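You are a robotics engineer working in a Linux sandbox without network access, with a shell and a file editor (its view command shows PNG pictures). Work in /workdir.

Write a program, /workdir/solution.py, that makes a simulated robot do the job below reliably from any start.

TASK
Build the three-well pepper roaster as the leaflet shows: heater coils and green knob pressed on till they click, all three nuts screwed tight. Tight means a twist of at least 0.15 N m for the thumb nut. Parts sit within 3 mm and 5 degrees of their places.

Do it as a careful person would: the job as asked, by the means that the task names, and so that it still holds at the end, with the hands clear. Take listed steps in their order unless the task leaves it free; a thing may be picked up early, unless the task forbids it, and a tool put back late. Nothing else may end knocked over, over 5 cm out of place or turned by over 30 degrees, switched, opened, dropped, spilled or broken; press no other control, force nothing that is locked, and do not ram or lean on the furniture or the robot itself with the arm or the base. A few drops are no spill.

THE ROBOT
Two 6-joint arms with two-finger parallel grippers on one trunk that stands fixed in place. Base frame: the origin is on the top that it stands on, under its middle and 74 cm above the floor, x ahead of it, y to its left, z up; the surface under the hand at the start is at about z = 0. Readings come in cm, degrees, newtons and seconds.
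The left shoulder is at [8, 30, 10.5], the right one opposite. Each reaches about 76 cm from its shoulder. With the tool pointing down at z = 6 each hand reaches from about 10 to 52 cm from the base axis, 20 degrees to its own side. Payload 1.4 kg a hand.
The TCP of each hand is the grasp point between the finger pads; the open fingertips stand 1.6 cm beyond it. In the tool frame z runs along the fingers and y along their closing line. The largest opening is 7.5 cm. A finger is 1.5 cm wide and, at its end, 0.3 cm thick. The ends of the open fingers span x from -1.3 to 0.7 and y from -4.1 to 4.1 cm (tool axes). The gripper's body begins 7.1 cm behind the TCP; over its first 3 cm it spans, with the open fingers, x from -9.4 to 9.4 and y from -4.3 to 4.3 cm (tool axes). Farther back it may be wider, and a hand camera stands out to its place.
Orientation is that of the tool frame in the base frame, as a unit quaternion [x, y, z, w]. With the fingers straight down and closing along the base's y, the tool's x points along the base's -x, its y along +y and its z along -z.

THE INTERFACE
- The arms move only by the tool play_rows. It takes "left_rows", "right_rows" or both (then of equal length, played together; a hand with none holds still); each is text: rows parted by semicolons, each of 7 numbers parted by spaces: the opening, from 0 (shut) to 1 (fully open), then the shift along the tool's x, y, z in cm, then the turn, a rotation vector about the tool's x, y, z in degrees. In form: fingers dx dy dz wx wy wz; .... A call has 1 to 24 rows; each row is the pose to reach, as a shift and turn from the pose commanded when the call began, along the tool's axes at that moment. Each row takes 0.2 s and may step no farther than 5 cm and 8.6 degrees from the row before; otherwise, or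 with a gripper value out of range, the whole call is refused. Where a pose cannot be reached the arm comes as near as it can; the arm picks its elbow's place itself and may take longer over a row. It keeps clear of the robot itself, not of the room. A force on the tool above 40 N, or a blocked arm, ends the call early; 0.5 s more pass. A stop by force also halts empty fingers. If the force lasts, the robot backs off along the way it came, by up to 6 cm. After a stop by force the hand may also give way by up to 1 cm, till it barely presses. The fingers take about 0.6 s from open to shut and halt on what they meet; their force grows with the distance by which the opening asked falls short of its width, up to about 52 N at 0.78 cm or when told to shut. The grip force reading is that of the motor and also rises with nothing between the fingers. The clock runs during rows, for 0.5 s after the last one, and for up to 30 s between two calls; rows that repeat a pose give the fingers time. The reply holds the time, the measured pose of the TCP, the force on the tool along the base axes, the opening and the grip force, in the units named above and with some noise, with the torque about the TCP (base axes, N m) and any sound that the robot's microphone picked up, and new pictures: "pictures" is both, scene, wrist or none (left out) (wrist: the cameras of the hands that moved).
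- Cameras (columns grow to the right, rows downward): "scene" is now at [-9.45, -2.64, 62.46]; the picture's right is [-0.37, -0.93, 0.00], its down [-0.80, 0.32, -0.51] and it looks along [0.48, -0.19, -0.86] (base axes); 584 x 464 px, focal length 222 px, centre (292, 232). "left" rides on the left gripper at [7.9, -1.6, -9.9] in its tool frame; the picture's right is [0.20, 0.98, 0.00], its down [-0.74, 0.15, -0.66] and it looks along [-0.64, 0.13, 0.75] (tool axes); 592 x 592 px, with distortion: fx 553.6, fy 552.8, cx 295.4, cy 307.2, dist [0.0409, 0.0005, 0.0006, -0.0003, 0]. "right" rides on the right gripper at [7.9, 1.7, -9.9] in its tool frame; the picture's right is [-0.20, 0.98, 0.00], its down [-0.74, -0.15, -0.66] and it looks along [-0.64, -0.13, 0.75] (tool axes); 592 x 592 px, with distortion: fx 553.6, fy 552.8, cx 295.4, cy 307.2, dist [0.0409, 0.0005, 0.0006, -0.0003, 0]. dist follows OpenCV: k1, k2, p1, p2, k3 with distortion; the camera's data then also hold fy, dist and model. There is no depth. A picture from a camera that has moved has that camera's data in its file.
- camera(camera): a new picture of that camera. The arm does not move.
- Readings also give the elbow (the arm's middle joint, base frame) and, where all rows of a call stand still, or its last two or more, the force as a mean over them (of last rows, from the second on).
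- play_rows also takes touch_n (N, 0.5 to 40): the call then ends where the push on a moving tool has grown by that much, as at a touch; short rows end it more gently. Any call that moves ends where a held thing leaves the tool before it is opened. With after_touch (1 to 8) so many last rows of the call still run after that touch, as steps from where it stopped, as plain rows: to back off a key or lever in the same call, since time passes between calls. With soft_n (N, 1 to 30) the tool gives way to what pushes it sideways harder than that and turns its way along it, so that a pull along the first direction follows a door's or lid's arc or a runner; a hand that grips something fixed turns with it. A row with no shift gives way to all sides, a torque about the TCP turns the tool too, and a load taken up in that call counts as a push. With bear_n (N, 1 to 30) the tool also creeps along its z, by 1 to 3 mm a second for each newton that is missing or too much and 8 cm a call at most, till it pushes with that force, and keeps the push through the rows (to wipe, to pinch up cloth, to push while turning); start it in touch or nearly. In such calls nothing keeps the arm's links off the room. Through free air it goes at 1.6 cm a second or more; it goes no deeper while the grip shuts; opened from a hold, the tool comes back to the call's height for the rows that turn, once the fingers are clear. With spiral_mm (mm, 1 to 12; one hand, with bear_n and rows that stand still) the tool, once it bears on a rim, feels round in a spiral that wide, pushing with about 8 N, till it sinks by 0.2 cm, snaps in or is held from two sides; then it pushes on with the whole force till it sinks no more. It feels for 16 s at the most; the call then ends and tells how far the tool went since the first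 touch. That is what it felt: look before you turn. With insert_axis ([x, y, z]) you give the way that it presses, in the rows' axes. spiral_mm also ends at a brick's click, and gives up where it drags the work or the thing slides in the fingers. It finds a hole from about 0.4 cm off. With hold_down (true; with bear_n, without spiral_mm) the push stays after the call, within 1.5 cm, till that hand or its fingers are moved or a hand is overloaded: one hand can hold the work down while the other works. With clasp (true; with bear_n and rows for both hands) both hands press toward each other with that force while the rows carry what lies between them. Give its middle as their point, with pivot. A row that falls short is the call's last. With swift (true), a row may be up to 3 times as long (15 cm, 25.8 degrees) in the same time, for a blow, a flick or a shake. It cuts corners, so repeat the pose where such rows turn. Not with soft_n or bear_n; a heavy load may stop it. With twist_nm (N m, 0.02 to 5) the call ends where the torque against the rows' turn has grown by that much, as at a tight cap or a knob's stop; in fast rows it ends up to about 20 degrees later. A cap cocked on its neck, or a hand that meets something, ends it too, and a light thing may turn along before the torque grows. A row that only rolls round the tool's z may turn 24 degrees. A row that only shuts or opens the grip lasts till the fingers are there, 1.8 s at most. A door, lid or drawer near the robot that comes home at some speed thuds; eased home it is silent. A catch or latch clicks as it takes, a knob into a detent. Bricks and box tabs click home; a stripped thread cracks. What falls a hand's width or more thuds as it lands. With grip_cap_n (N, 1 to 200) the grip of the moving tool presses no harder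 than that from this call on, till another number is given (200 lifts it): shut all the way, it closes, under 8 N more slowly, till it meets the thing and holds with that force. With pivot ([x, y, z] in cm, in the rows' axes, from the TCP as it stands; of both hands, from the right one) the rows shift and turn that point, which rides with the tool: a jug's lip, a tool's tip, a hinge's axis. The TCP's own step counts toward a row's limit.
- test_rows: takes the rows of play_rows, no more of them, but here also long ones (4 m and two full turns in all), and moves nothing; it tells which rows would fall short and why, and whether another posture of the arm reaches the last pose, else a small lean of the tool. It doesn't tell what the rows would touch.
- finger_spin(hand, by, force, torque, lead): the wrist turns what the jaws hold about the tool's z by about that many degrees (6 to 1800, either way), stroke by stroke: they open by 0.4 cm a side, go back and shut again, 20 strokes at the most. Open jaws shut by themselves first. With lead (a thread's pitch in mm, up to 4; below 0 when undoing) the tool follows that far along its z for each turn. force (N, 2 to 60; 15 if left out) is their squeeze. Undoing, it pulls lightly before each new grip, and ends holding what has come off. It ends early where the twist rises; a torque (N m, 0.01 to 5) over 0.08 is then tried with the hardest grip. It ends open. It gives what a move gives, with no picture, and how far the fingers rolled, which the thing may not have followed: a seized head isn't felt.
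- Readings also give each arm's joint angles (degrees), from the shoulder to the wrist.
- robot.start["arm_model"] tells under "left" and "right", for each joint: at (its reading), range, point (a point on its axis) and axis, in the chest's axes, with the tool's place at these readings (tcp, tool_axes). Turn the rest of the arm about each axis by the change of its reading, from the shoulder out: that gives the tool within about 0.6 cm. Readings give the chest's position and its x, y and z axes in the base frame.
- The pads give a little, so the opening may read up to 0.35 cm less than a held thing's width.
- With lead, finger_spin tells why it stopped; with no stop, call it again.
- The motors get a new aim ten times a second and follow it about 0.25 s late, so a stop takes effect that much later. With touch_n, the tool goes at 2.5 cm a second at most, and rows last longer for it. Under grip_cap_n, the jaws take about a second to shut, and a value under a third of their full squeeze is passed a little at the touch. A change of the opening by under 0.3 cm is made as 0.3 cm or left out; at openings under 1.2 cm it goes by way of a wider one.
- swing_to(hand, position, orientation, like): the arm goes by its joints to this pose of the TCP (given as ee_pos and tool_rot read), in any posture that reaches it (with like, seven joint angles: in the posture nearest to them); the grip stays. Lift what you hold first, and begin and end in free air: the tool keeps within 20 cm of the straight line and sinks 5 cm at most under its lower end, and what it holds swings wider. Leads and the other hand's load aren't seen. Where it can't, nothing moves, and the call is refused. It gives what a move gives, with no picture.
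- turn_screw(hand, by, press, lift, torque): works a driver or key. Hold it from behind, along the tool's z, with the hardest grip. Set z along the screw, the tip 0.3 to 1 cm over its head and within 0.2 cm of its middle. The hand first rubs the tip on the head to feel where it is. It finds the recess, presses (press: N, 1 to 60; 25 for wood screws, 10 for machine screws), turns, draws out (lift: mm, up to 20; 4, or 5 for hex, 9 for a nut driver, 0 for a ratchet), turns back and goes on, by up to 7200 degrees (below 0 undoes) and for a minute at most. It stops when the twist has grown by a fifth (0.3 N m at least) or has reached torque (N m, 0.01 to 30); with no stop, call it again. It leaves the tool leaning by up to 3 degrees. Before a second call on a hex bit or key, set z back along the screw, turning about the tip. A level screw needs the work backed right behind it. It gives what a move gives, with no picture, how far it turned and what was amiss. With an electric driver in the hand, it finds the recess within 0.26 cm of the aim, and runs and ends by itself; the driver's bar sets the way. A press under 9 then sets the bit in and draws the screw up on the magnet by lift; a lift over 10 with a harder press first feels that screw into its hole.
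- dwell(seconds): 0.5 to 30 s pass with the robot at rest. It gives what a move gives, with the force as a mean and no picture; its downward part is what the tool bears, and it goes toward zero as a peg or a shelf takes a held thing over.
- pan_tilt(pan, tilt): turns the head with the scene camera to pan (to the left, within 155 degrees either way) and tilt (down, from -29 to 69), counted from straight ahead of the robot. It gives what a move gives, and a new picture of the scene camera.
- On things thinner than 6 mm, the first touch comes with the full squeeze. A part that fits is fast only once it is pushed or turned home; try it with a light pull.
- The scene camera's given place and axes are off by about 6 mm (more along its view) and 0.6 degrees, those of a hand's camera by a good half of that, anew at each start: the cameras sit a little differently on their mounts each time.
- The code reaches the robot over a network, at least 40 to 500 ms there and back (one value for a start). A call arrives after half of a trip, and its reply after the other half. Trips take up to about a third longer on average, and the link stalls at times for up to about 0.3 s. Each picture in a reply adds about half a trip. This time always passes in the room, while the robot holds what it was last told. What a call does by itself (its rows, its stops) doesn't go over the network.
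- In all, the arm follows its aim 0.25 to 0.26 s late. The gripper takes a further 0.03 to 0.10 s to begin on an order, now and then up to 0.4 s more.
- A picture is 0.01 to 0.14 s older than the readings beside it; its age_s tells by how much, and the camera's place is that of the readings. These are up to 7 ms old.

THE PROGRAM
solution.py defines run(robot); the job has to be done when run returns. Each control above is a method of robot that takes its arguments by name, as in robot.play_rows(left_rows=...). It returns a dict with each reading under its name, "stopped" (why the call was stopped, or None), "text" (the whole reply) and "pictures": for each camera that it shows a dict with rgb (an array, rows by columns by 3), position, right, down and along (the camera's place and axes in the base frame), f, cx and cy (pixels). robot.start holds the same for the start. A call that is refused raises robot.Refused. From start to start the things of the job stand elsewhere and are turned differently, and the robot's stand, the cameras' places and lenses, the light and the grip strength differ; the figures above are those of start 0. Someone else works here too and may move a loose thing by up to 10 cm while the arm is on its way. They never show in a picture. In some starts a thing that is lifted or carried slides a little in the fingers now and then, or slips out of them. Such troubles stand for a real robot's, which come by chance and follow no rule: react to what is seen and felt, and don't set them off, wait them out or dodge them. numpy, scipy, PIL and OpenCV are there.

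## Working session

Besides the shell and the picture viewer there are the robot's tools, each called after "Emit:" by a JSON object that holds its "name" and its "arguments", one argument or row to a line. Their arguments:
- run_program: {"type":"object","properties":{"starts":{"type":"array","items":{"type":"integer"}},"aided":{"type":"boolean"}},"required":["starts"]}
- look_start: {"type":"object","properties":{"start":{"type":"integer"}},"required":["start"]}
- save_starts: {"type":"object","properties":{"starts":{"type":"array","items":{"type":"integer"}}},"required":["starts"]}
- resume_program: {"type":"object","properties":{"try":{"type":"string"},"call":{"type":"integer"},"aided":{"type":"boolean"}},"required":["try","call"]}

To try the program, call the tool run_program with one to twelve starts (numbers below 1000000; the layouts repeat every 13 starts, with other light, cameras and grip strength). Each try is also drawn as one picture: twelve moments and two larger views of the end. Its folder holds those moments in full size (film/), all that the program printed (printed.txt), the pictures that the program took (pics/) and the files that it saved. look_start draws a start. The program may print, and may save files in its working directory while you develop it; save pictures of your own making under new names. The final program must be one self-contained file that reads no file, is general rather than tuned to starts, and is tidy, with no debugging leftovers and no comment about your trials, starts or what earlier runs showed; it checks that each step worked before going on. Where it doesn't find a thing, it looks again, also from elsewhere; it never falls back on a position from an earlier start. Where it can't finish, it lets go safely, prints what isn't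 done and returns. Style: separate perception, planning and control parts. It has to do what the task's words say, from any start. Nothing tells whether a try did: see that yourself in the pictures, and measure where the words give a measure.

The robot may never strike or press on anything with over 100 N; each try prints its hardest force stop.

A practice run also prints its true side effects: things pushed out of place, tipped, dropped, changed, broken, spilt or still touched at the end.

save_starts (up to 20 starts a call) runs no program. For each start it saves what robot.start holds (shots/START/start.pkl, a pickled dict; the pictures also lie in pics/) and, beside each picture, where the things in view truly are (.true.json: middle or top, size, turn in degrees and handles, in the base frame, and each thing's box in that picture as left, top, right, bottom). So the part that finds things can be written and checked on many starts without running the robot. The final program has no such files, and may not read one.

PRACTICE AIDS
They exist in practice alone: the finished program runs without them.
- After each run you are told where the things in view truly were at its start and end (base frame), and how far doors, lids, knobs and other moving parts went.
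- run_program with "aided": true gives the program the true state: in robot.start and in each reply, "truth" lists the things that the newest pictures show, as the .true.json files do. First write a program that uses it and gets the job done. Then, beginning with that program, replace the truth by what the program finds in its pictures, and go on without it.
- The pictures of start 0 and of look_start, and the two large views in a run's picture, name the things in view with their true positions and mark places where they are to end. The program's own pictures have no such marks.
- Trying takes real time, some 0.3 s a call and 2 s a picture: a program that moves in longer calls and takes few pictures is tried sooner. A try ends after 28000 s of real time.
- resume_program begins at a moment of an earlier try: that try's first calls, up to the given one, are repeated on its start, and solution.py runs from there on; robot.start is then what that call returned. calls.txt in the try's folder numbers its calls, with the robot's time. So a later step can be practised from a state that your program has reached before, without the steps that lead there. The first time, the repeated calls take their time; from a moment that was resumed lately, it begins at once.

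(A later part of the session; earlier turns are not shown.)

```bash
cd /workdir/dev; cat p8_job.py
```

```text
# ======================================================================================
# The job: looking for the parts
# ======================================================================================
SAFE_HEIGHT, MOST_LOOKS = 24.0, 12


class Scout:
    """Moves the cameras about till the parts are known."""

    def __init__(self, rig):
        self.rig, self.world = rig, rig.world

    def take_in(self, view):
        """Checks all the known parts that a view shows, and searches it for the others."""
        self.world.find_all(view, self.world.built())
        self.world.check_loose(view)
        for kind in COUNTS:
            self.world.search(view, kind)
        if len(self.world.built()) == 1:
            self.world.orient_base(view)
        self.world.take_bounds()
        self.world.note_searched(view)
        if view.camera.carrier is None:
            self.world.note_leaflet(view)

    def look_at(self, target, distance, elevations=(50, 65, 85), azimuths=range(0, 360, 30), sides=SHOULDER):
        """The view of a point from a hand's camera, or None if no arm can get there."""
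        floor = max([0.0] + [part.body.height for part in self.world.missing()])
        for side in sorted(sides, key=lambda side: abs(flat_distance(SHOULDER[side], target) - 28)):
            arm = self.rig.use(side)
            space = arm.space(floor)
            choices = chain(space.viewpoints(target, distance, elevations, azimuths),
                            space.viewpoints(target, 0.75 * distance, (45, 60, 75), azimuths))
            for joints in islice(choices, 3):
                try:
                    arm.travel(joints, WIDEST, floor)
                except Trouble:
                    continue
                return arm.view()
        return None

    def overlook(self, swing=None):
        """The scene camera's view with the arms drawn in."""
        for arm in self.rig.arms.values():
            arm.park(swing)
        return self.rig.view("scene")

    def search(self):
        """Looks for whatever is missing: from above, with the arms one way and the other, then from close by."""
        for swing in (None, 20.0):
            if self.world.missing():
                self.take_in(self.overlook(swing))
        for count in range(MOST_LOOKS):
            spot = self.world.likeliest_spot(self.world.missing()[0]) if self.world.missing() else None
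            if spot is None:
                break
            view = self.look_at(spot, 40.0, (60, 75, 88) if count % 2 else (75, 88))
            if view is not None:
                self.take_in(view)

    def measure_base(self):
        """Both hands see the base from close by, which also tells how each arm is off its readings."""
        for side in SHOULDER:
            view = self.look_at(self.world.base.place + 6 * UP, 34.0, sides=[side])
            if view is not None:
                self.take_in(view)

    def survey(self):
        for arm in self.rig.arms.values():
            self.rig.view(arm.side, self.rig.robot.start)
            arm.withdraw(30.0)
        for _ in range(2):
            self.search()
            if self.world.base.known:
                return self.measure_base()
            self.world.unsearched[:] = 1.0
        raise Trouble("the base is not to be found")

    def follow_base(self):
        """Finds the base again after it has been moved, by the largest thing on it."""
        view, base = self.overlook(), self.world.base
        outer = max(self.world.built(), key=lambda part: self.world.edges_in_view(view, part))
        base.loosen(spread_of((5, 5, 0), (0, 0, 8)))
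        self.world.find(view, outer, (0,))
        self.world.find_all(view, self.world.built())

    def examine(self, part):
        """Looks from close by how a suspect part rests. The ends of one that lies show best along its axis."""
        distance = 19.0 + part.body.height
        for _ in range(2):
            endwise = part.fallen and lean(part.frame) < 120
            azimuths = bearing(part.frame[:3, 2]) + np.array([0, 25, -25, 180, 155, 205]) if endwise else range(0, 360, 30)
            view = (self.look_at(part.body.middle, distance, (40, 55), azimuths)
                    or self.look_at(part.body.middle, distance + 5, (50, 65, 80)))
            if view is not None:
                self.world.find_all(view, self.world.built())
                self.world.identify(view, part)
            if view is None or endwise or not (part.known and part.fallen):
                break
        part.suspect = not part.known

    def refresh(self, kind):
        """Makes sure that the picture of the table is up to date before a part of this kind is fetched."""
        self.take_in(self.rig.view("scene"))
        for _ in range(3):
            if self.world.missing():
                self.search()
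            suspects = [part for part in self.world.parts if part.known and part.suspect]
            for part in suspects:
                self.examine(part)
            if all(part.known for part in suspects):
                break
        if self.world.missing(kind):
            self.world.unsearched[:] = 1.0


# ======================================================================================
# The job: taking a part and fitting it
# ======================================================================================
NUDGES = [(0, 0, 0), (0, 0, 0), (0.16, 0, 0), (-0.16, 0, 0), (0, 0.16, 0), (0, -0.16, 0)]
PRESSES, LIGHT_PULL = (8, 15, 22, 28, 33, 37, 52), 4.5
RUNNING_GRIP, TIGHT, STIFFENING, WRIST_FRICTION = 20, 0.25, 0.09, 0.15


class BaseMoved(Trouble):
    """The base is not where it was."""


class WrongWayUp(Trouble):
    """The held part has to be turned over."""


def holds(arm, width):
    return abs(arm.hand.gap + 0.1 - width) < min(0.45, 0.5 * width)


class Fitter:
    """Takes parts, and sets, presses or screws them in place. It counts the clicks, and keeps the nuts' last twists."""

    def __init__(self, rig):
        self.rig, self.world, self.base = rig, rig.world, rig.world.base
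        self.clicks, self.twists = 0, []

    def look(self, arm, part):
        """Finds a part with the hand's camera. At the base, all that is built tells where the hand is."""
        view = arm.view()
        if part.carrier is None:
            seen = self.world.is_there(view, part)
            if seen and self.world.check_loose(view, without=[part]):
                raise Trouble(f"something beside the {part.kind} has been moved")
            return seen
        fits = self.world.find_all(view, [other for other in self.world.built() if other is not part])
        if fits and max(fit.share for fit in fits.values()) < 0.2:
            raise BaseMoved("the base is not where it was")
        return self.world.find(view, part, least_share=0.35).good

    def height(self, part, goal):
        """How far a part is above a pose on the base."""
        return part.place[2] - (self.base.frame @ goal)[2, 3]

    def tool_for(self, part, goal, lift=0.0):
        """Where the tool has to be for the held part to be this far above a pose on the base."""
        return shifted(self.base.frame @ goal, lift * UP) @ inverse(part.relative)

    @staticmethod
    def check_hold(arm, part):
        if not holds(arm, part.width):
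            raise Trouble(f"the fingers do not hold the {part.kind}")

    def keep_sight(self, arm, part):
        if not self.look(arm, part):
            self.world.lose(part)
            raise Trouble(f"the {part.kind} is not where it was")

    def pick(self, arm, part, plan):
        hold, part.width = plan.hold, plan.width
        lift, within = clearing_lift(part.body, part.frame @ hold), np.clip(0.3 * (plan.opening - plan.width), 0.1, 0.2)
        part.failed_grasps.append((plan.side, plan.pitch))
        arm.go_above(part.frame @ hold, (lift + 3, lift + 1.5, lift), plan.opening)
        for count in range(4):
            self.keep_sight(arm, part)
            if count and arm.miss(shifted(part.frame @ hold, (lift - 0.4) * UP)) < 1.3 * within:
                break
            arm.settle(shifted(part.frame @ hold, (lift - 0.4) * UP), within)
        part.suspect = part.carrier is None
        arm.ease(part.frame @ hold, 0.4)
        self.keep_sight(arm, part)
        if arm.miss(part.frame @ hold) > 0.25 and arm.hand.frame[2, 3] < (part.frame @ hold)[2, 3] + 0.5:
            arm.settle(part.frame @ hold, 0.2, tries=2)
        if arm.miss(part.frame @ hold) > 0.45:
            raise Trouble(f"the fingers do not get round the {part.kind}")
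        relative = inverse(arm.hand.frame) @ part.frame
        arm.grip(0.0)
        self.check_hold(arm, part)
        squared = pose(rotation=aligning(relative[:3, 2], unit(relative[:3, 2] * (1, 0, 1)))) @ relative
        squared[1, 3] = np.sign(relative[1, 3]) * GRIPS[part.kind].aside
        part.ride(arm.hand, squared)
        arm.load = part
        arm.rise(2.5)
        self.check_hold(arm, part)
        self.world.find(arm.view(), part, least_share=0.35)

    def bring(self, arm):
        """Carries the held part over its seat. Gives the pose on the base that it is to take."""
        part, top = arm.load, GRIPS[arm.load.kind].gates[0] + HOVER
        stance = seat_stance(Space(self.world, arm.side, None, [part]), part.kind, self.base.frame @ pose(part.seat),
                             inverse(part.relative), least_gap=-0.3)
        if stance is None:
            raise Trouble(f"the {arm.side} arm cannot set the {part.kind} down")
        goal = pose(part.seat, about_z(stance.yaw))
        arm.go_above(self.tool_for(part, goal), top + np.array([5.0 if part.kind == "knob" else 2.5, 1.5, 0.5, 0.0]))
        self.check_hold(arm, part)
        part.loosen(part.play)
        self.look(arm, part)
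        arm.settle(self.tool_for(part, goal, top), 0.15, tries=2)
        self.look(arm, part)
        return goal

    def align(self, arm, goal, lift):
        """Holds the part exactly over a pose, as checked in a picture."""
        for _ in range(3):
            arm.settle(self.tool_for(arm.load, goal, lift), 0.06)
            self.look(arm, arm.load)
            if arm.miss(self.tool_for(arm.load, goal, lift)) < 0.09:
                break

    def sink(self, arm, goal, gate, bottom):
        """Lowers the part through a gate in short stages. Tells whether it followed."""
        part, first = arm.load, max(gate - 0.8, bottom)
        for level in np.linspace(first, bottom, 1 + int(np.ceil((first - bottom) / 2.5))):
            tool = self.tool_for(part, goal, level)
            arm.ease(tool, 0.15 if level == first else 0.45, CALMING[3::2])
            if self.height(part, goal) > level + 0.35 and GRIPS[part.kind].coax:
                arm.push(tool, part.place, np.r_[np.full(16, GRIPS[part.kind].coax), np.zeros(5)], 1.1)
            if self.height(part, goal) > level + 0.35:
                return False
        return True

    def lower(self, arm, goal):
        """Threads the held part through its gates. Where it hangs, it is lifted and tried again a little aside."""
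        grip = GRIPS[arm.load.kind]
        for gate, bottom in zip(grip.gates, [gate + 0.5 for gate in grip.gates[1:]] + [grip.rest - 0.1]):
            for nudge in NUDGES:
                self.align(arm, shifted(goal, nudge), gate + 0.35)
                if self.sink(arm, shifted(goal, nudge), gate, bottom):
                    break
                arm.rise(max(gate + 0.6 - self.height(arm.load, goal), 0.3))
                arm.load.loosen(arm.load.play)
                self.base.loosen(0.3 * self.base.play)
                self.look(arm, arm.load)
            else:
                raise Trouble(f"the {arm.load.kind} does not go in")

    def press(self, arm, goal):
        """Pushes the held part home, harder and harder till it clicks. Without a click, a light pull tells."""
        part, before = arm.load, 0.0
        tool = shifted(arm.hand.frame, -max(self.height(part, goal), 0.0) * UP)
        for force in PRESSES:
            if arm.clicked:
                break
            stopped = arm.push(tool, part.place, np.r_[np.linspace(before, force, 4)[1:], force], 0.5)
            before = 0.0 if stopped else force
        arm.push(tool, part.place, np.linspace(before, 0, 5))
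        self.clicks += arm.clicked
        if not arm.clicked:
            pressed = self.height(part, goal)
            arm.push(tool, part.place, np.full(12, -LIGHT_PULL), 1.0)
            if self.height(part, goal) > pressed + 0.2 or pressed > 0.3:
                raise Trouble(f"the {part.kind} did not click")
            arm.push(tool, part.place, np.zeros(3))

    def feel_thread(self, arm, goal):
        """A nut that is the right way up comes to rest on the thread. One that slides over it is taken off again."""
        nut, clear = arm.load, GRIPS["nut"].rest / 2
        arm.ease(self.tool_for(nut, goal, -0.05), 0.3, CALMING[3::2])
        if self.height(nut, goal) < clear:
            nut.loosen(2 * nut.play)
            self.look(arm, nut)
        if self.height(nut, goal) < clear:
            arm.rise(3.0)
            nut.ride(arm.hand, inverse(arm.hand.frame) @ nut.body.upended)
            raise WrongWayUp("the nut is the wrong way up")

    @staticmethod
    def let_go(arm, part, opening):
        arm.load = None
        arm.grip(opening)
        arm.rise(clearing_lift(part.body, arm.hand.frame))

    def sits_right(self, arm, part):
        """Looks whether a part that has been let go rests on its seat."""
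        part.loosen(spread_of((0, 0, 0.1), 0))
        seen = self.look(arm, part)
        off = part.relative[:3, 3] - part.seat
        return seen and off[2] < GRIPS[part.kind].rest + 0.25 and np.hypot(*off[:2]) < 0.3 and lean(part.relative) < 4

    def fit(self, arm):
        """Puts the held part in its place and checks that it sits there."""
        part, pressed = arm.load, arm.load.kind in PRESSED
        goal = self.bring(arm)
        arm.sounds = []
        self.lower(arm, goal)
        if pressed:
            self.press(arm, goal)
        elif part.kind == "nut":
            self.feel_thread(arm, goal)
        part.sit_on(self.base, goal if pressed else shifted(goal, 0.93 * GRIPS[part.kind].rest * UP))
        part.seated = part.fast = pressed
        self.let_go(arm, part, GRIPS[part.kind].release)
        self.base.loosen(0.2 * self.base.play)
        if not (self.sits_right(arm, part) or pressed):
            arm.withdraw(arm.hand.frame[2, 3] + 4)
            if not self.sits_right(arm, part):
                raise Trouble(f"the {part.kind} does not sit right")
        if not pressed:
            part.seated, part.fast = True, part.kind != "nut"

    def put_down(self, arm):
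        """Sets the held part on a free spot of the table, upright if that can be done."""
        part, opening = arm.load, min(arm.load.width + 1.8, WIDEST)
        found = plan_setting_down(Space(self.world, arm.side, None, [part]), part.kind, inverse(part.relative), opening,
                                  free_spots(self.world, part))
        if found is None:
            raise Trouble(f"there is no room to put the {part.kind} down")
        tool = found[1]
        arm.go_above(tool, (5, 3, 1.5))
        part.loosen(part.play)
        self.world.find(arm.view(), part, least_share=0.35)
        tool = off_table(shifted(tool, -Body(SHAPES[part.kind], tool @ part.relative).levels[0] * UP))
        arm.settle(shifted(tool, 1.2 * UP), 0.2, tries=2)
        arm.ease(shifted(tool, -0.3 * UP), 0.2)
        part.suspect = True
        part.rest_at(part.frame if lean(part.frame) > 77 else pose(part.place), 0.5)
        self.let_go(arm, part, opening)

    def screw(self, nut):
        """Turns a nut that sits on its rod, stroke by stroke, till it is tight."""
        opening, goal = GRIPS["nut"].opening, pose(nut.seat)
        side, grasp, first, last = plan_turning([Space(self.world, side, None, [nut], alone=True) for side in SHOULDER],
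                                                self.base.frame @ goal)
        arm, yaw, free_twists = self.rig.use(side), (first + last) / 2, []

        def tool(angle):
            return self.base.frame @ goal @ pose(max(self.height(nut, goal), NUT_GRIP_LIFT) * UP, about_z(angle)) @ grasp

        def stroke(start, end, gap, **options):
            count = 1 + int(abs(end - start) / 7.5)
            shares = np.r_[0.0, 0.4, np.arange(1, count), count - 0.4, count] / count
            arm.sweep([tool(start + share * (end - start)) for share in shares], gap, 0.0 if gap else 1.5, nut.place, **options)
            return end

        arm.go_above(tool(yaw), (3.5, 2.5, 1.8), opening)
        self.look(arm, nut)
        arm.settle(tool(yaw), 0.12, tries=3)
        for count in range(int(3600 / (first - last))):
            stroke(yaw, first, opening)
            if count % 3 == 0:
                self.look(arm, nut)
            arm.grip(0.0)
            self.check_hold(arm, nut)
            yaw = stroke(first, first - 20, 0.0)
            free_twists.append(min(arm.twist, WRIST_FRICTION))
            twists = [arm.twist - np.median(free_twists)]
            while max(twists[-3:]) > STIFFENING and max(twists) < TIGHT and yaw - 7 > last:
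                yaw = stroke(yaw, yaw - 7, 0.0)
                twists.append(arm.twist - np.median(free_twists))
            if max(twists) >= TIGHT and self.height(nut, goal) < 0.2:
                nut.sit_on(self.base, goal)
                nut.fast = True
                self.twists.append(max(twists))
                return self.let_go(arm, nut, GRIPS["nut"].release)
            yaw = stroke(yaw, last, 0.0, grip_cap_n=RUNNING_GRIP)
            nut.local = shifted(nut.local, -np.clip(self.height(nut, goal), 0.0, (first - last) / 360 * THREAD_PITCH) * UP)
            nut.loosen(spread_of((0, 0, 0.03), 0))
            arm.grip(opening)
        raise Trouble("the nut did not get tight")


# ======================================================================================
# The job: the leaflet's steps
# ======================================================================================
STEPS = ("coil", "well", "shell", "plate", "nut", "lid", "knob")
MOST_SETBACKS, TRIES_IN_HAND = 10, 2


class Job:
    """Works through the leaflet. `mishaps` are what may interrupt it: a step, a call, or a fit that does not work out."""

    def __init__(self, robot):
        self.rig = Rig(robot)
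        self.world, self.arms = self.rig.world, self.rig.arms
        self.scout, self.fitter = Scout(self.rig), Fitter(self.rig)
        self.tries_in_hand, self.mishaps = 0, (Trouble, robot.Refused, ValueError, cv2.error)

    def undone(self, kind):
        return [part for part in self.world.parts if part.kind == kind and not part.fast]

    def shift(self, part):
        """Picks a part up only to put it down elsewhere. Tells whether there was a way to."""
        plan = plan_shifting(self.world, part)
        if plan is not None:
            self.tries_in_hand = TRIES_IN_HAND
            part.awkward_places.append(part.body.middle)
            self.fitter.pick(self.rig.use(plan.side), part, plan)
        return plan is not None

    def fetch(self, kind):
        """Picks up the next part of a kind.

        One that has fallen over, or that no arm can bring to its seat, is first stood on a better spot.
        If it cannot even be taken, its nearest neighbour is moved away.
        """
        self.scout.refresh(kind)
        loose = [part for part in self.undone(kind) if part.known]
        if not loose:
            raise Trouble(f"a {kind} is not to be found")
        if any(self.shift(part) for part in loose if part.fallen):
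            return
        part, seat, plan = (loose[0], None, None) if all(part.fallen for part in loose) else next_transfer(self.world, kind)
        if plan is not None:
            part.seat, self.tries_in_hand = seat, 0
            self.fitter.pick(self.rig.use(plan.side), part, plan)
        elif not any(map(self.shift, [part] * (not part.fallen) + self.world.neighbours(part))):
            raise Trouble(f"no arm can take the {kind}")

    def advance(self, kind):
        """Does the next thing toward having all parts of a kind in place."""
        busy = [arm for arm in self.arms.values() if arm.load is not None]
        on_rods = [part for part in self.undone(kind) if part.seated]
        if busy and self.tries_in_hand < TRIES_IN_HAND:
            self.tries_in_hand += 1
            self.fitter.fit(busy[0])
        elif busy:
            self.fitter.put_down(busy[0])
        elif on_rods:
            self.fitter.screw(on_rods[0])
        else:
            self.fetch(kind)

    def recover(self, trouble):
        """Takes stock of what the hands hold, and draws them clear of the work."""
        for arm in self.arms.values():
            if arm.load is not None and not holds(arm, arm.load.width):
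                self.world.lose(arm.load)
                arm.load = None
            if arm.load is None and arm.opening == 0:
                arm.grip(min(arm.hand.gap + 1.8, WIDEST))
            arm.withdraw(SAFE_HEIGHT + (0.0 if arm.load is None else GRIPS[arm.load.kind].tip - 4))
        if isinstance(trouble, BaseMoved):
            self.scout.follow_base()
        elif isinstance(trouble, WrongWayUp):
            self.tries_in_hand = TRIES_IN_HAND

    def step(self, kind):
        """One of the leaflet's steps, taken up again after each setback."""
        setbacks, trouble = 0, None
        for _ in range(4 * (COUNTS[kind] + MOST_SETBACKS)):
            try:
                if trouble is not None:
                    self.recover(trouble)
                if not self.undone(kind):
                    return
                trouble = None
                self.advance(kind)
            except self.mishaps as error:
                setbacks, trouble = setbacks + 1, error
                print(f"Setback: {error}.")
                if setbacks > MOST_SETBACKS:
                    break
        raise Trouble(f"the step with the {kind} cannot be finished")

    def build(self):
        self.scout.survey()
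        for kind in STEPS:
            self.step(kind)

    def wind_up(self):
        """Puts down what is still held, and takes the hands clear."""
        for arm in self.arms.values():
            try:
                if arm.load is not None:
                    self.fitter.put_down(arm)
                arm.withdraw(SAFE_HEIGHT)
                arm.park()
            except self.mishaps as error:
                print(f"The {arm.side} hand could not be taken clear: {error}.")

    def report(self):
        left = [f"{len(self.undone(kind))} {kind}(s)" for kind in STEPS if self.undone(kind)]
        twists = ", ".join(f"{twist:.2f} N m" for twist in self.fitter.twists) or "none"
        print("Not fitted: " + ", ".join(left) + "." if left else "The roaster is built.",
              f"Clicks heard: {self.fitter.clicks}. Nuts tightened with: {twists}.")


def run(robot):
    job = Job(robot)
    try:
        job.build()
    except job.mishaps as error:
        print(f"Stopped: {error}.")
    job.wind_up()
    job.report()
```

```bash
cd /workdir/dev; cat p7_control.py
```

```text
# ======================================================================================
# Control: moving the soft arms exactly, and pushing with a known force
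# ======================================================================================
MOST_ROWS, ROW_SHIFT, ROW_TURN = 24, 4.9, 8.5
SHAKE, CALMING = FRICTION * (1, 1, -1, 1, 1, 1), np.linspace(1.5, 0.6, 8)
SLUGGISH = np.array([0.0, 0.0, 0.0, 0.4, 0.4, 0.4])
REST_NOISE, AIM_DOUBT, ASTRAY = 0.1, 0.5, (4.0, 10.0)
FULL_GRIP = 200


class Arm:
    """Drives one arm in joint space.

    `aim` is the posture that is believed to be commanded: the one to which the arm goes when shaken free of friction.
    """

    def __init__(self, rig, side):
        self.rig, self.side, self.hand = rig, side, rig.world.hands[side]
        self.aim, self.doubt, self.opening, self.load = None, AIM_DOUBT, WIDEST, None
        self.twist, self.sounds, self.halt = 0.0, [], None

    def read(self, reply):
        rotation = Rotation.from_quat(reply[self.side + "_tool_rot"]).as_matrix()
        joints = joints_for(self.side, pose(reply[self.side + "_ee_pos"], rotation))
        if joints is None:
            joints = np.delete(reply[self.side + "_joint angles"], 2)
        if self.aim is None:
            self.aim, self.doubt = joints, AIM_DOUBT
        else:
            self.doubt = min(np.hypot(self.doubt, 0.004 * np.abs(joints - self.hand.joints).max() + 0.02), AIM_DOUBT)
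        self.hand.read(joints, joints - self.aim, reply[self.side + "_finger_gap"])
        self.twist = reply[self.side + "_moment"][2]

    @property
    def clicked(self):
        """Whether what it has heard ends with a part snapping home, and not popping off."""
        return str(self.sounds).rfind("snap") > str(self.sounds).rfind("pop")

    def space(self, floor=0.0):
        return Space(self.rig.world, self.side, self.load, floor=floor)

    def aim_for(self, joints, force=0.0, point=ORIGIN):
        """The command that brings the true joints here while the tool bears down at a point with a force."""
        aim = joints - self.hand.errors(joints) + bearing_down(self.side, joints, force, point)
        if self.load is not None:
            carried = self.hand.footing @ tool_pose(self.side, joints) @ self.load.relative
            aim -= bearing_down(self.side, joints, WEIGHT[self.load.kind], carried[:3, 3])
        return aim

    def _next_rows(self, aims):
        """Takes one call's postures off a list, with more between those far apart. Gives their rows, and the last."""
        start, before, rows = inverse(tool_pose(self.side, self.aim)), self.aim, [np.zeros(6)]
        while aims and len(rows) <= MOST_ROWS and np.linalg.norm(rows[-1][3:]) < 120:
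            row = motion_twist(start @ tool_pose(self.side, aims[0]), ORIGIN)
            if (np.linalg.norm((row - rows[-1]).reshape(2, 3), axis=1) > (ROW_SHIFT, ROW_TURN)).any():
                aims.insert(0, (before + aims[0]) / 2)
            else:
                before = aims.pop(0)
                rows.append(row)
        return ";".join(" ".join(f"{value:.4f}" for value in (self.opening / WIDEST, *row)) for row in rows[1:]), before

    def play(self, aims, opening=None, may_stop=False, **options):
        """Plays these commanded postures, one a row. Gives the last reply."""
        lead_in = np.linspace(self.aim, aims[0], 2 + int(np.abs(aims[0] - self.aim).max() / 2.5))[1:-1]
        aims = list(np.clip(np.vstack([lead_in, aims]), JOINT_LOW + 0.3, JOINT_HIGH - 0.3))
        self.opening, way = self.opening if opening is None else opening, np.vstack([self.aim, aims])
        while True:
            rows, last = self._next_rows(aims)
            reply = self.rig.robot.play_rows(**{self.side + "_rows": rows}, **options)
            self.halt, short = reply["stopped"], "out of reach" in reply["text"]
            self.aim = None if self.halt or short else last
            self.sounds += [reply["heard"]] if reply.get("heard") else []
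            self.rig.read(reply)
            if short and not self.halt and self._astray(last):
                if not may_stop:
                    self._retrace(way)
                self.halt = "held back by its own limits"
            if self.halt and not may_stop:
                raise Trouble(f"the {self.side} arm was {self.halt}")
            if self.halt or not aims:
                return reply

    def _retrace(self, way):
        """Goes back a little along a way on which it got stuck."""
        distances = np.abs(way - self.hand.joints).max(1)
        back = list(takewhile(lambda index: distances[index] < 25, range(np.argmin(distances) - 1, -1, -1)))
        if back:
            self.play(way[back], may_stop=True)

    def grip(self, opening, force=FULL_GRIP):
        self.play([self.aim] * 2, opening, grip_cap_n=force)

    def view(self):
        """A picture from the hand's camera, with the arm at rest."""
        return self.rig.view(self.side, self.play([self.aim], pictures="wrist"))

    def travel(self, goal, opening=None, floor=0.0):
        """Goes to a posture by a clear way."""
        space = self.space(floor)
        if opening is not None and opening < self.hand.gap - 0.3 and space.gap(space.here, opening) > 1.0:
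            self.grip(opening)
        self.follow(space, *space.route(goal, max(opening or 0.0, self.hand.gap)), opening)

    def follow(self, space, path, gaps, opening=None):
        """Goes along a path, the slower the closer it comes to things."""
        lengths = np.array([space.stride(start, end) for start, end in zip(path, path[1:])]) + 1e-3
        speeds = np.clip(0.5 + 0.85 * ndimage.minimum_filter1d(gaps, 3), 0.6, 3.8)
        way = np.r_[0, np.cumsum(lengths)]
        speeds = np.minimum(speeds, np.sqrt(1.0 + 1.6 * np.minimum(way, way[-1] - way)))
        times = np.r_[0, np.cumsum(2 * lengths / (speeds[1:] + speeds[:-1]))]
        moments = np.linspace(0, times[-1], 2 + int(times[-1]))[1:]
        self._lead(np.array([np.interp(moments, times, column) for column in np.transpose(path)]).T, opening, 0.0)
        self._revise_aim()
        if self._astray(path[-1] - self.hand.errors(path[-1])):
            raise Trouble(f"the {self.side} arm did not get to its goal")

    def _astray(self, joints):
        """Whether the tool is far from where these readings would have it."""
        miss = motion_twist(inverse(tool_pose(self.side, joints)) @ tool_pose(self.side, self.hand.joints), ORIGIN)
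        return (np.linalg.norm(miss.reshape(2, 3), axis=1) > ASTRAY).any()

    def _revise_aim(self):
        """In free air the joints rest within their friction of the command, so a belief beyond that is wrong."""
        resting = self.aim_for(self.hand.true_joints)
        beyond = np.abs(self.aim - resting) > 1.25 * FRICTION + 0.25
        self.aim = np.where(beyond, resting + np.clip(self.aim - resting, -FRICTION, FRICTION), self.aim)
        self.doubt = AIM_DOUBT if beyond.any() else self.doubt

    def withdraw(self, height):
        """Goes up till the TCP is this high, leaning only where the arm is too short for that."""
        space = self.space()
        path = space.escape(height, self.hand.gap)
        if len(path) > 2:
            self.follow(space, path, 0.25 * np.arange(len(path)))

    def park(self, swing=None):
        goal = PARKED[self.side] if swing is None else np.r_[swing, PARKED[self.side][1:]]
        if np.abs(self.hand.true_joints - goal).max() > 8:
            self.travel(goal)

    def go_above(self, tool, lifts, opening=None):
        """Travels to the first of these heights above a pose that the arm can reach."""
        space = self.space()
        postures = [space.solve(shifted(tool, lift * UP), 0.5) for lift in lifts]
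        postures = [joints for joints in postures if joints is not None]
        if not postures:
            raise Trouble(f"the {self.side} arm is too short")
        self.travel(postures[0], opening)

    def _postures(self, tools):
        path = [joints_for(self.side, inverse(self.hand.footing) @ tool) for tool in tools]
        if any(joints is None or joint_room(joints - self.hand.errors(joints)) < -1 for joints in path):
            raise Trouble(f"the {self.side} arm is too short")
        return path

    def _line(self, tool, speed):
        """True joint angles along the straight way to a pose, `speed` cm apart."""
        start = self.hand.frame
        twist = motion_twist(tool @ inverse(start), start[:3, 3])
        count = 1 + int(max(np.linalg.norm(twist[:3]), 0.2 * np.linalg.norm(twist[3:])) / speed)
        return self._postures([twist_motion(share * twist, start[:3, 3]) @ start
                               for share in np.linspace(0, 1, count + 1)[1:]])

    def _lead(self, path, opening, haste, force=0.0, point=ORIGIN, **options):
        """Plays a path with each joint led by its friction, and the sluggish wrist by its speed."""
        steps, ways = np.diff([self.hand.true_joints, *path], axis=0), [np.zeros(6)]
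        for step in steps:
            ways.append(np.clip(ways[-1] + step / 0.5, -1, 1))
        leads = 0.85 * FRICTION * ways[1:] + haste * SLUGGISH * np.vstack([steps[1:], np.zeros(6)])
        self.play([self.aim_for(joints, force, point) + lead for joints, lead in zip(path, leads)], opening, **options)

    def sweep(self, tools, opening, force, point, **options):
        """Goes through these poses, one a row, and bears down at a point."""
        self._lead(self._postures(tools), opening, 1.0, force, point, **options)

    def rise(self, height):
        """Goes straight up, and makes up for it once where the hand falls short."""
        tool = shifted(self.hand.frame, height * UP)
        for _ in range(2):
            self._lead(self._line(tool, 0.6), None, 0.0)
            self._revise_aim()
            if self.hand.frame[2, 3] > tool[2, 3] - 0.45:
                break

    def _shake(self, aim):
        """The joints' shares of a shake. Close to the robot's own body, it goes along that and not toward it."""
        def room(shake):
            return min(guard_gap(self.side, aim + size * shake) for size in (-CALMING[0], CALMING[0]))
        if room(SHAKE) > 0.6:
            return SHAKE
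        return max((SHAKE * (1, 1, 1, *signs) * (first, 1, 1, 1, 1, 1) for first, *signs in product((1, -1), repeat=4)), key=room)

    def ease(self, tool, speed, calming=CALMING):
        """Goes straight to a pose under a fine shake that frees the joints of friction, and then dies away."""
        line = self._line(tool, speed)
        aims = [self.aim_for(joints) for joints in line]
        sizes = np.r_[np.full((len(aims) + 1) // 2, 1.1), calming]
        shake = np.repeat(sizes * (-1) ** np.arange(len(sizes))[::-1], 2)
        middles = np.vstack([aims, np.tile(aims[-1], (len(shake) - len(aims), 1))])
        self.play(np.vstack([middles + shake[:, None] * self._shake(aims[-1]), aims[-1]]))
        return line[-1]

    def miss(self, tool):
        """How far the fingertips, or the foot of the load, are from where this pose has them."""
        spot = TIP * UP if self.load is None else self.load.relative[:3, 3]
        return np.linalg.norm((carry(self.hand.frame, spot) - carry(tool, spot)) * (1, 1, 0.5))

    def settle(self, tool, within, tries=4):
        """Brings the tool to a nearby pose in free air. How it misses tells what is truly commanded."""
        for _ in range(tries):
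            goal = self.ease(tool, 0.6)
            gain = self.doubt ** 2 / (self.doubt ** 2 + REST_NOISE ** 2)
            self.aim = self.aim + max(gain, 0.4) * np.clip(self.hand.true_joints - goal, -2.5, 2.5)
            self.doubt *= np.sqrt(1 - gain)
            if self.miss(tool) < within:
                return
        if self.miss(tool) > 1.0:
            raise Trouble(f"the {self.side} hand is held up")

    def push(self, tool, point, forces, shake=0.0):
        """Bears down at a point with these forces, one a row. Tells whether a limit ended that."""
        joints = self._postures([tool])[0]
        aims = np.array([self.aim_for(joints, force, point) for force in forces])
        aims[:-1] += shake * np.outer((-1) ** (np.arange(len(aims) - 1) // 2), self._shake(aims[0]))
        self.play(aims, may_stop=True)
        return self.halt is not None


class Rig:
    """The robot with its two arms, and the world that its readings and pictures keep up to date."""

    def __init__(self, robot):
        self.robot, self.world = robot, World()
        self.arms = {side: Arm(self, side) for side in SHOULDER}
        self.read(robot.start)

    def read(self, reply):
        for arm in self.arms.values():
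            arm.read(reply)
        if "pop" in str(reply.get("heard")):
            self.world.note_pop()

    def view(self, name, reply=None):
        """The picture of a camera in a reply, or a new one, with the robot masked out."""
        reply = self.robot.camera(camera=name) if reply is None else reply
        view = self.world.view(name, reply["pictures"][name])
        if name in self.world.uncalibrated and self.arms[name].load is None and self.world.observe_fingers(view):
            self.world.uncalibrated.remove(name)
        self.world.mask_robot(view)
        return view

    def use(self, side):
        """Gives an arm, with the other one out of its way."""
        self.arms[OTHER[side]].park()
        return self.arms[side]
```

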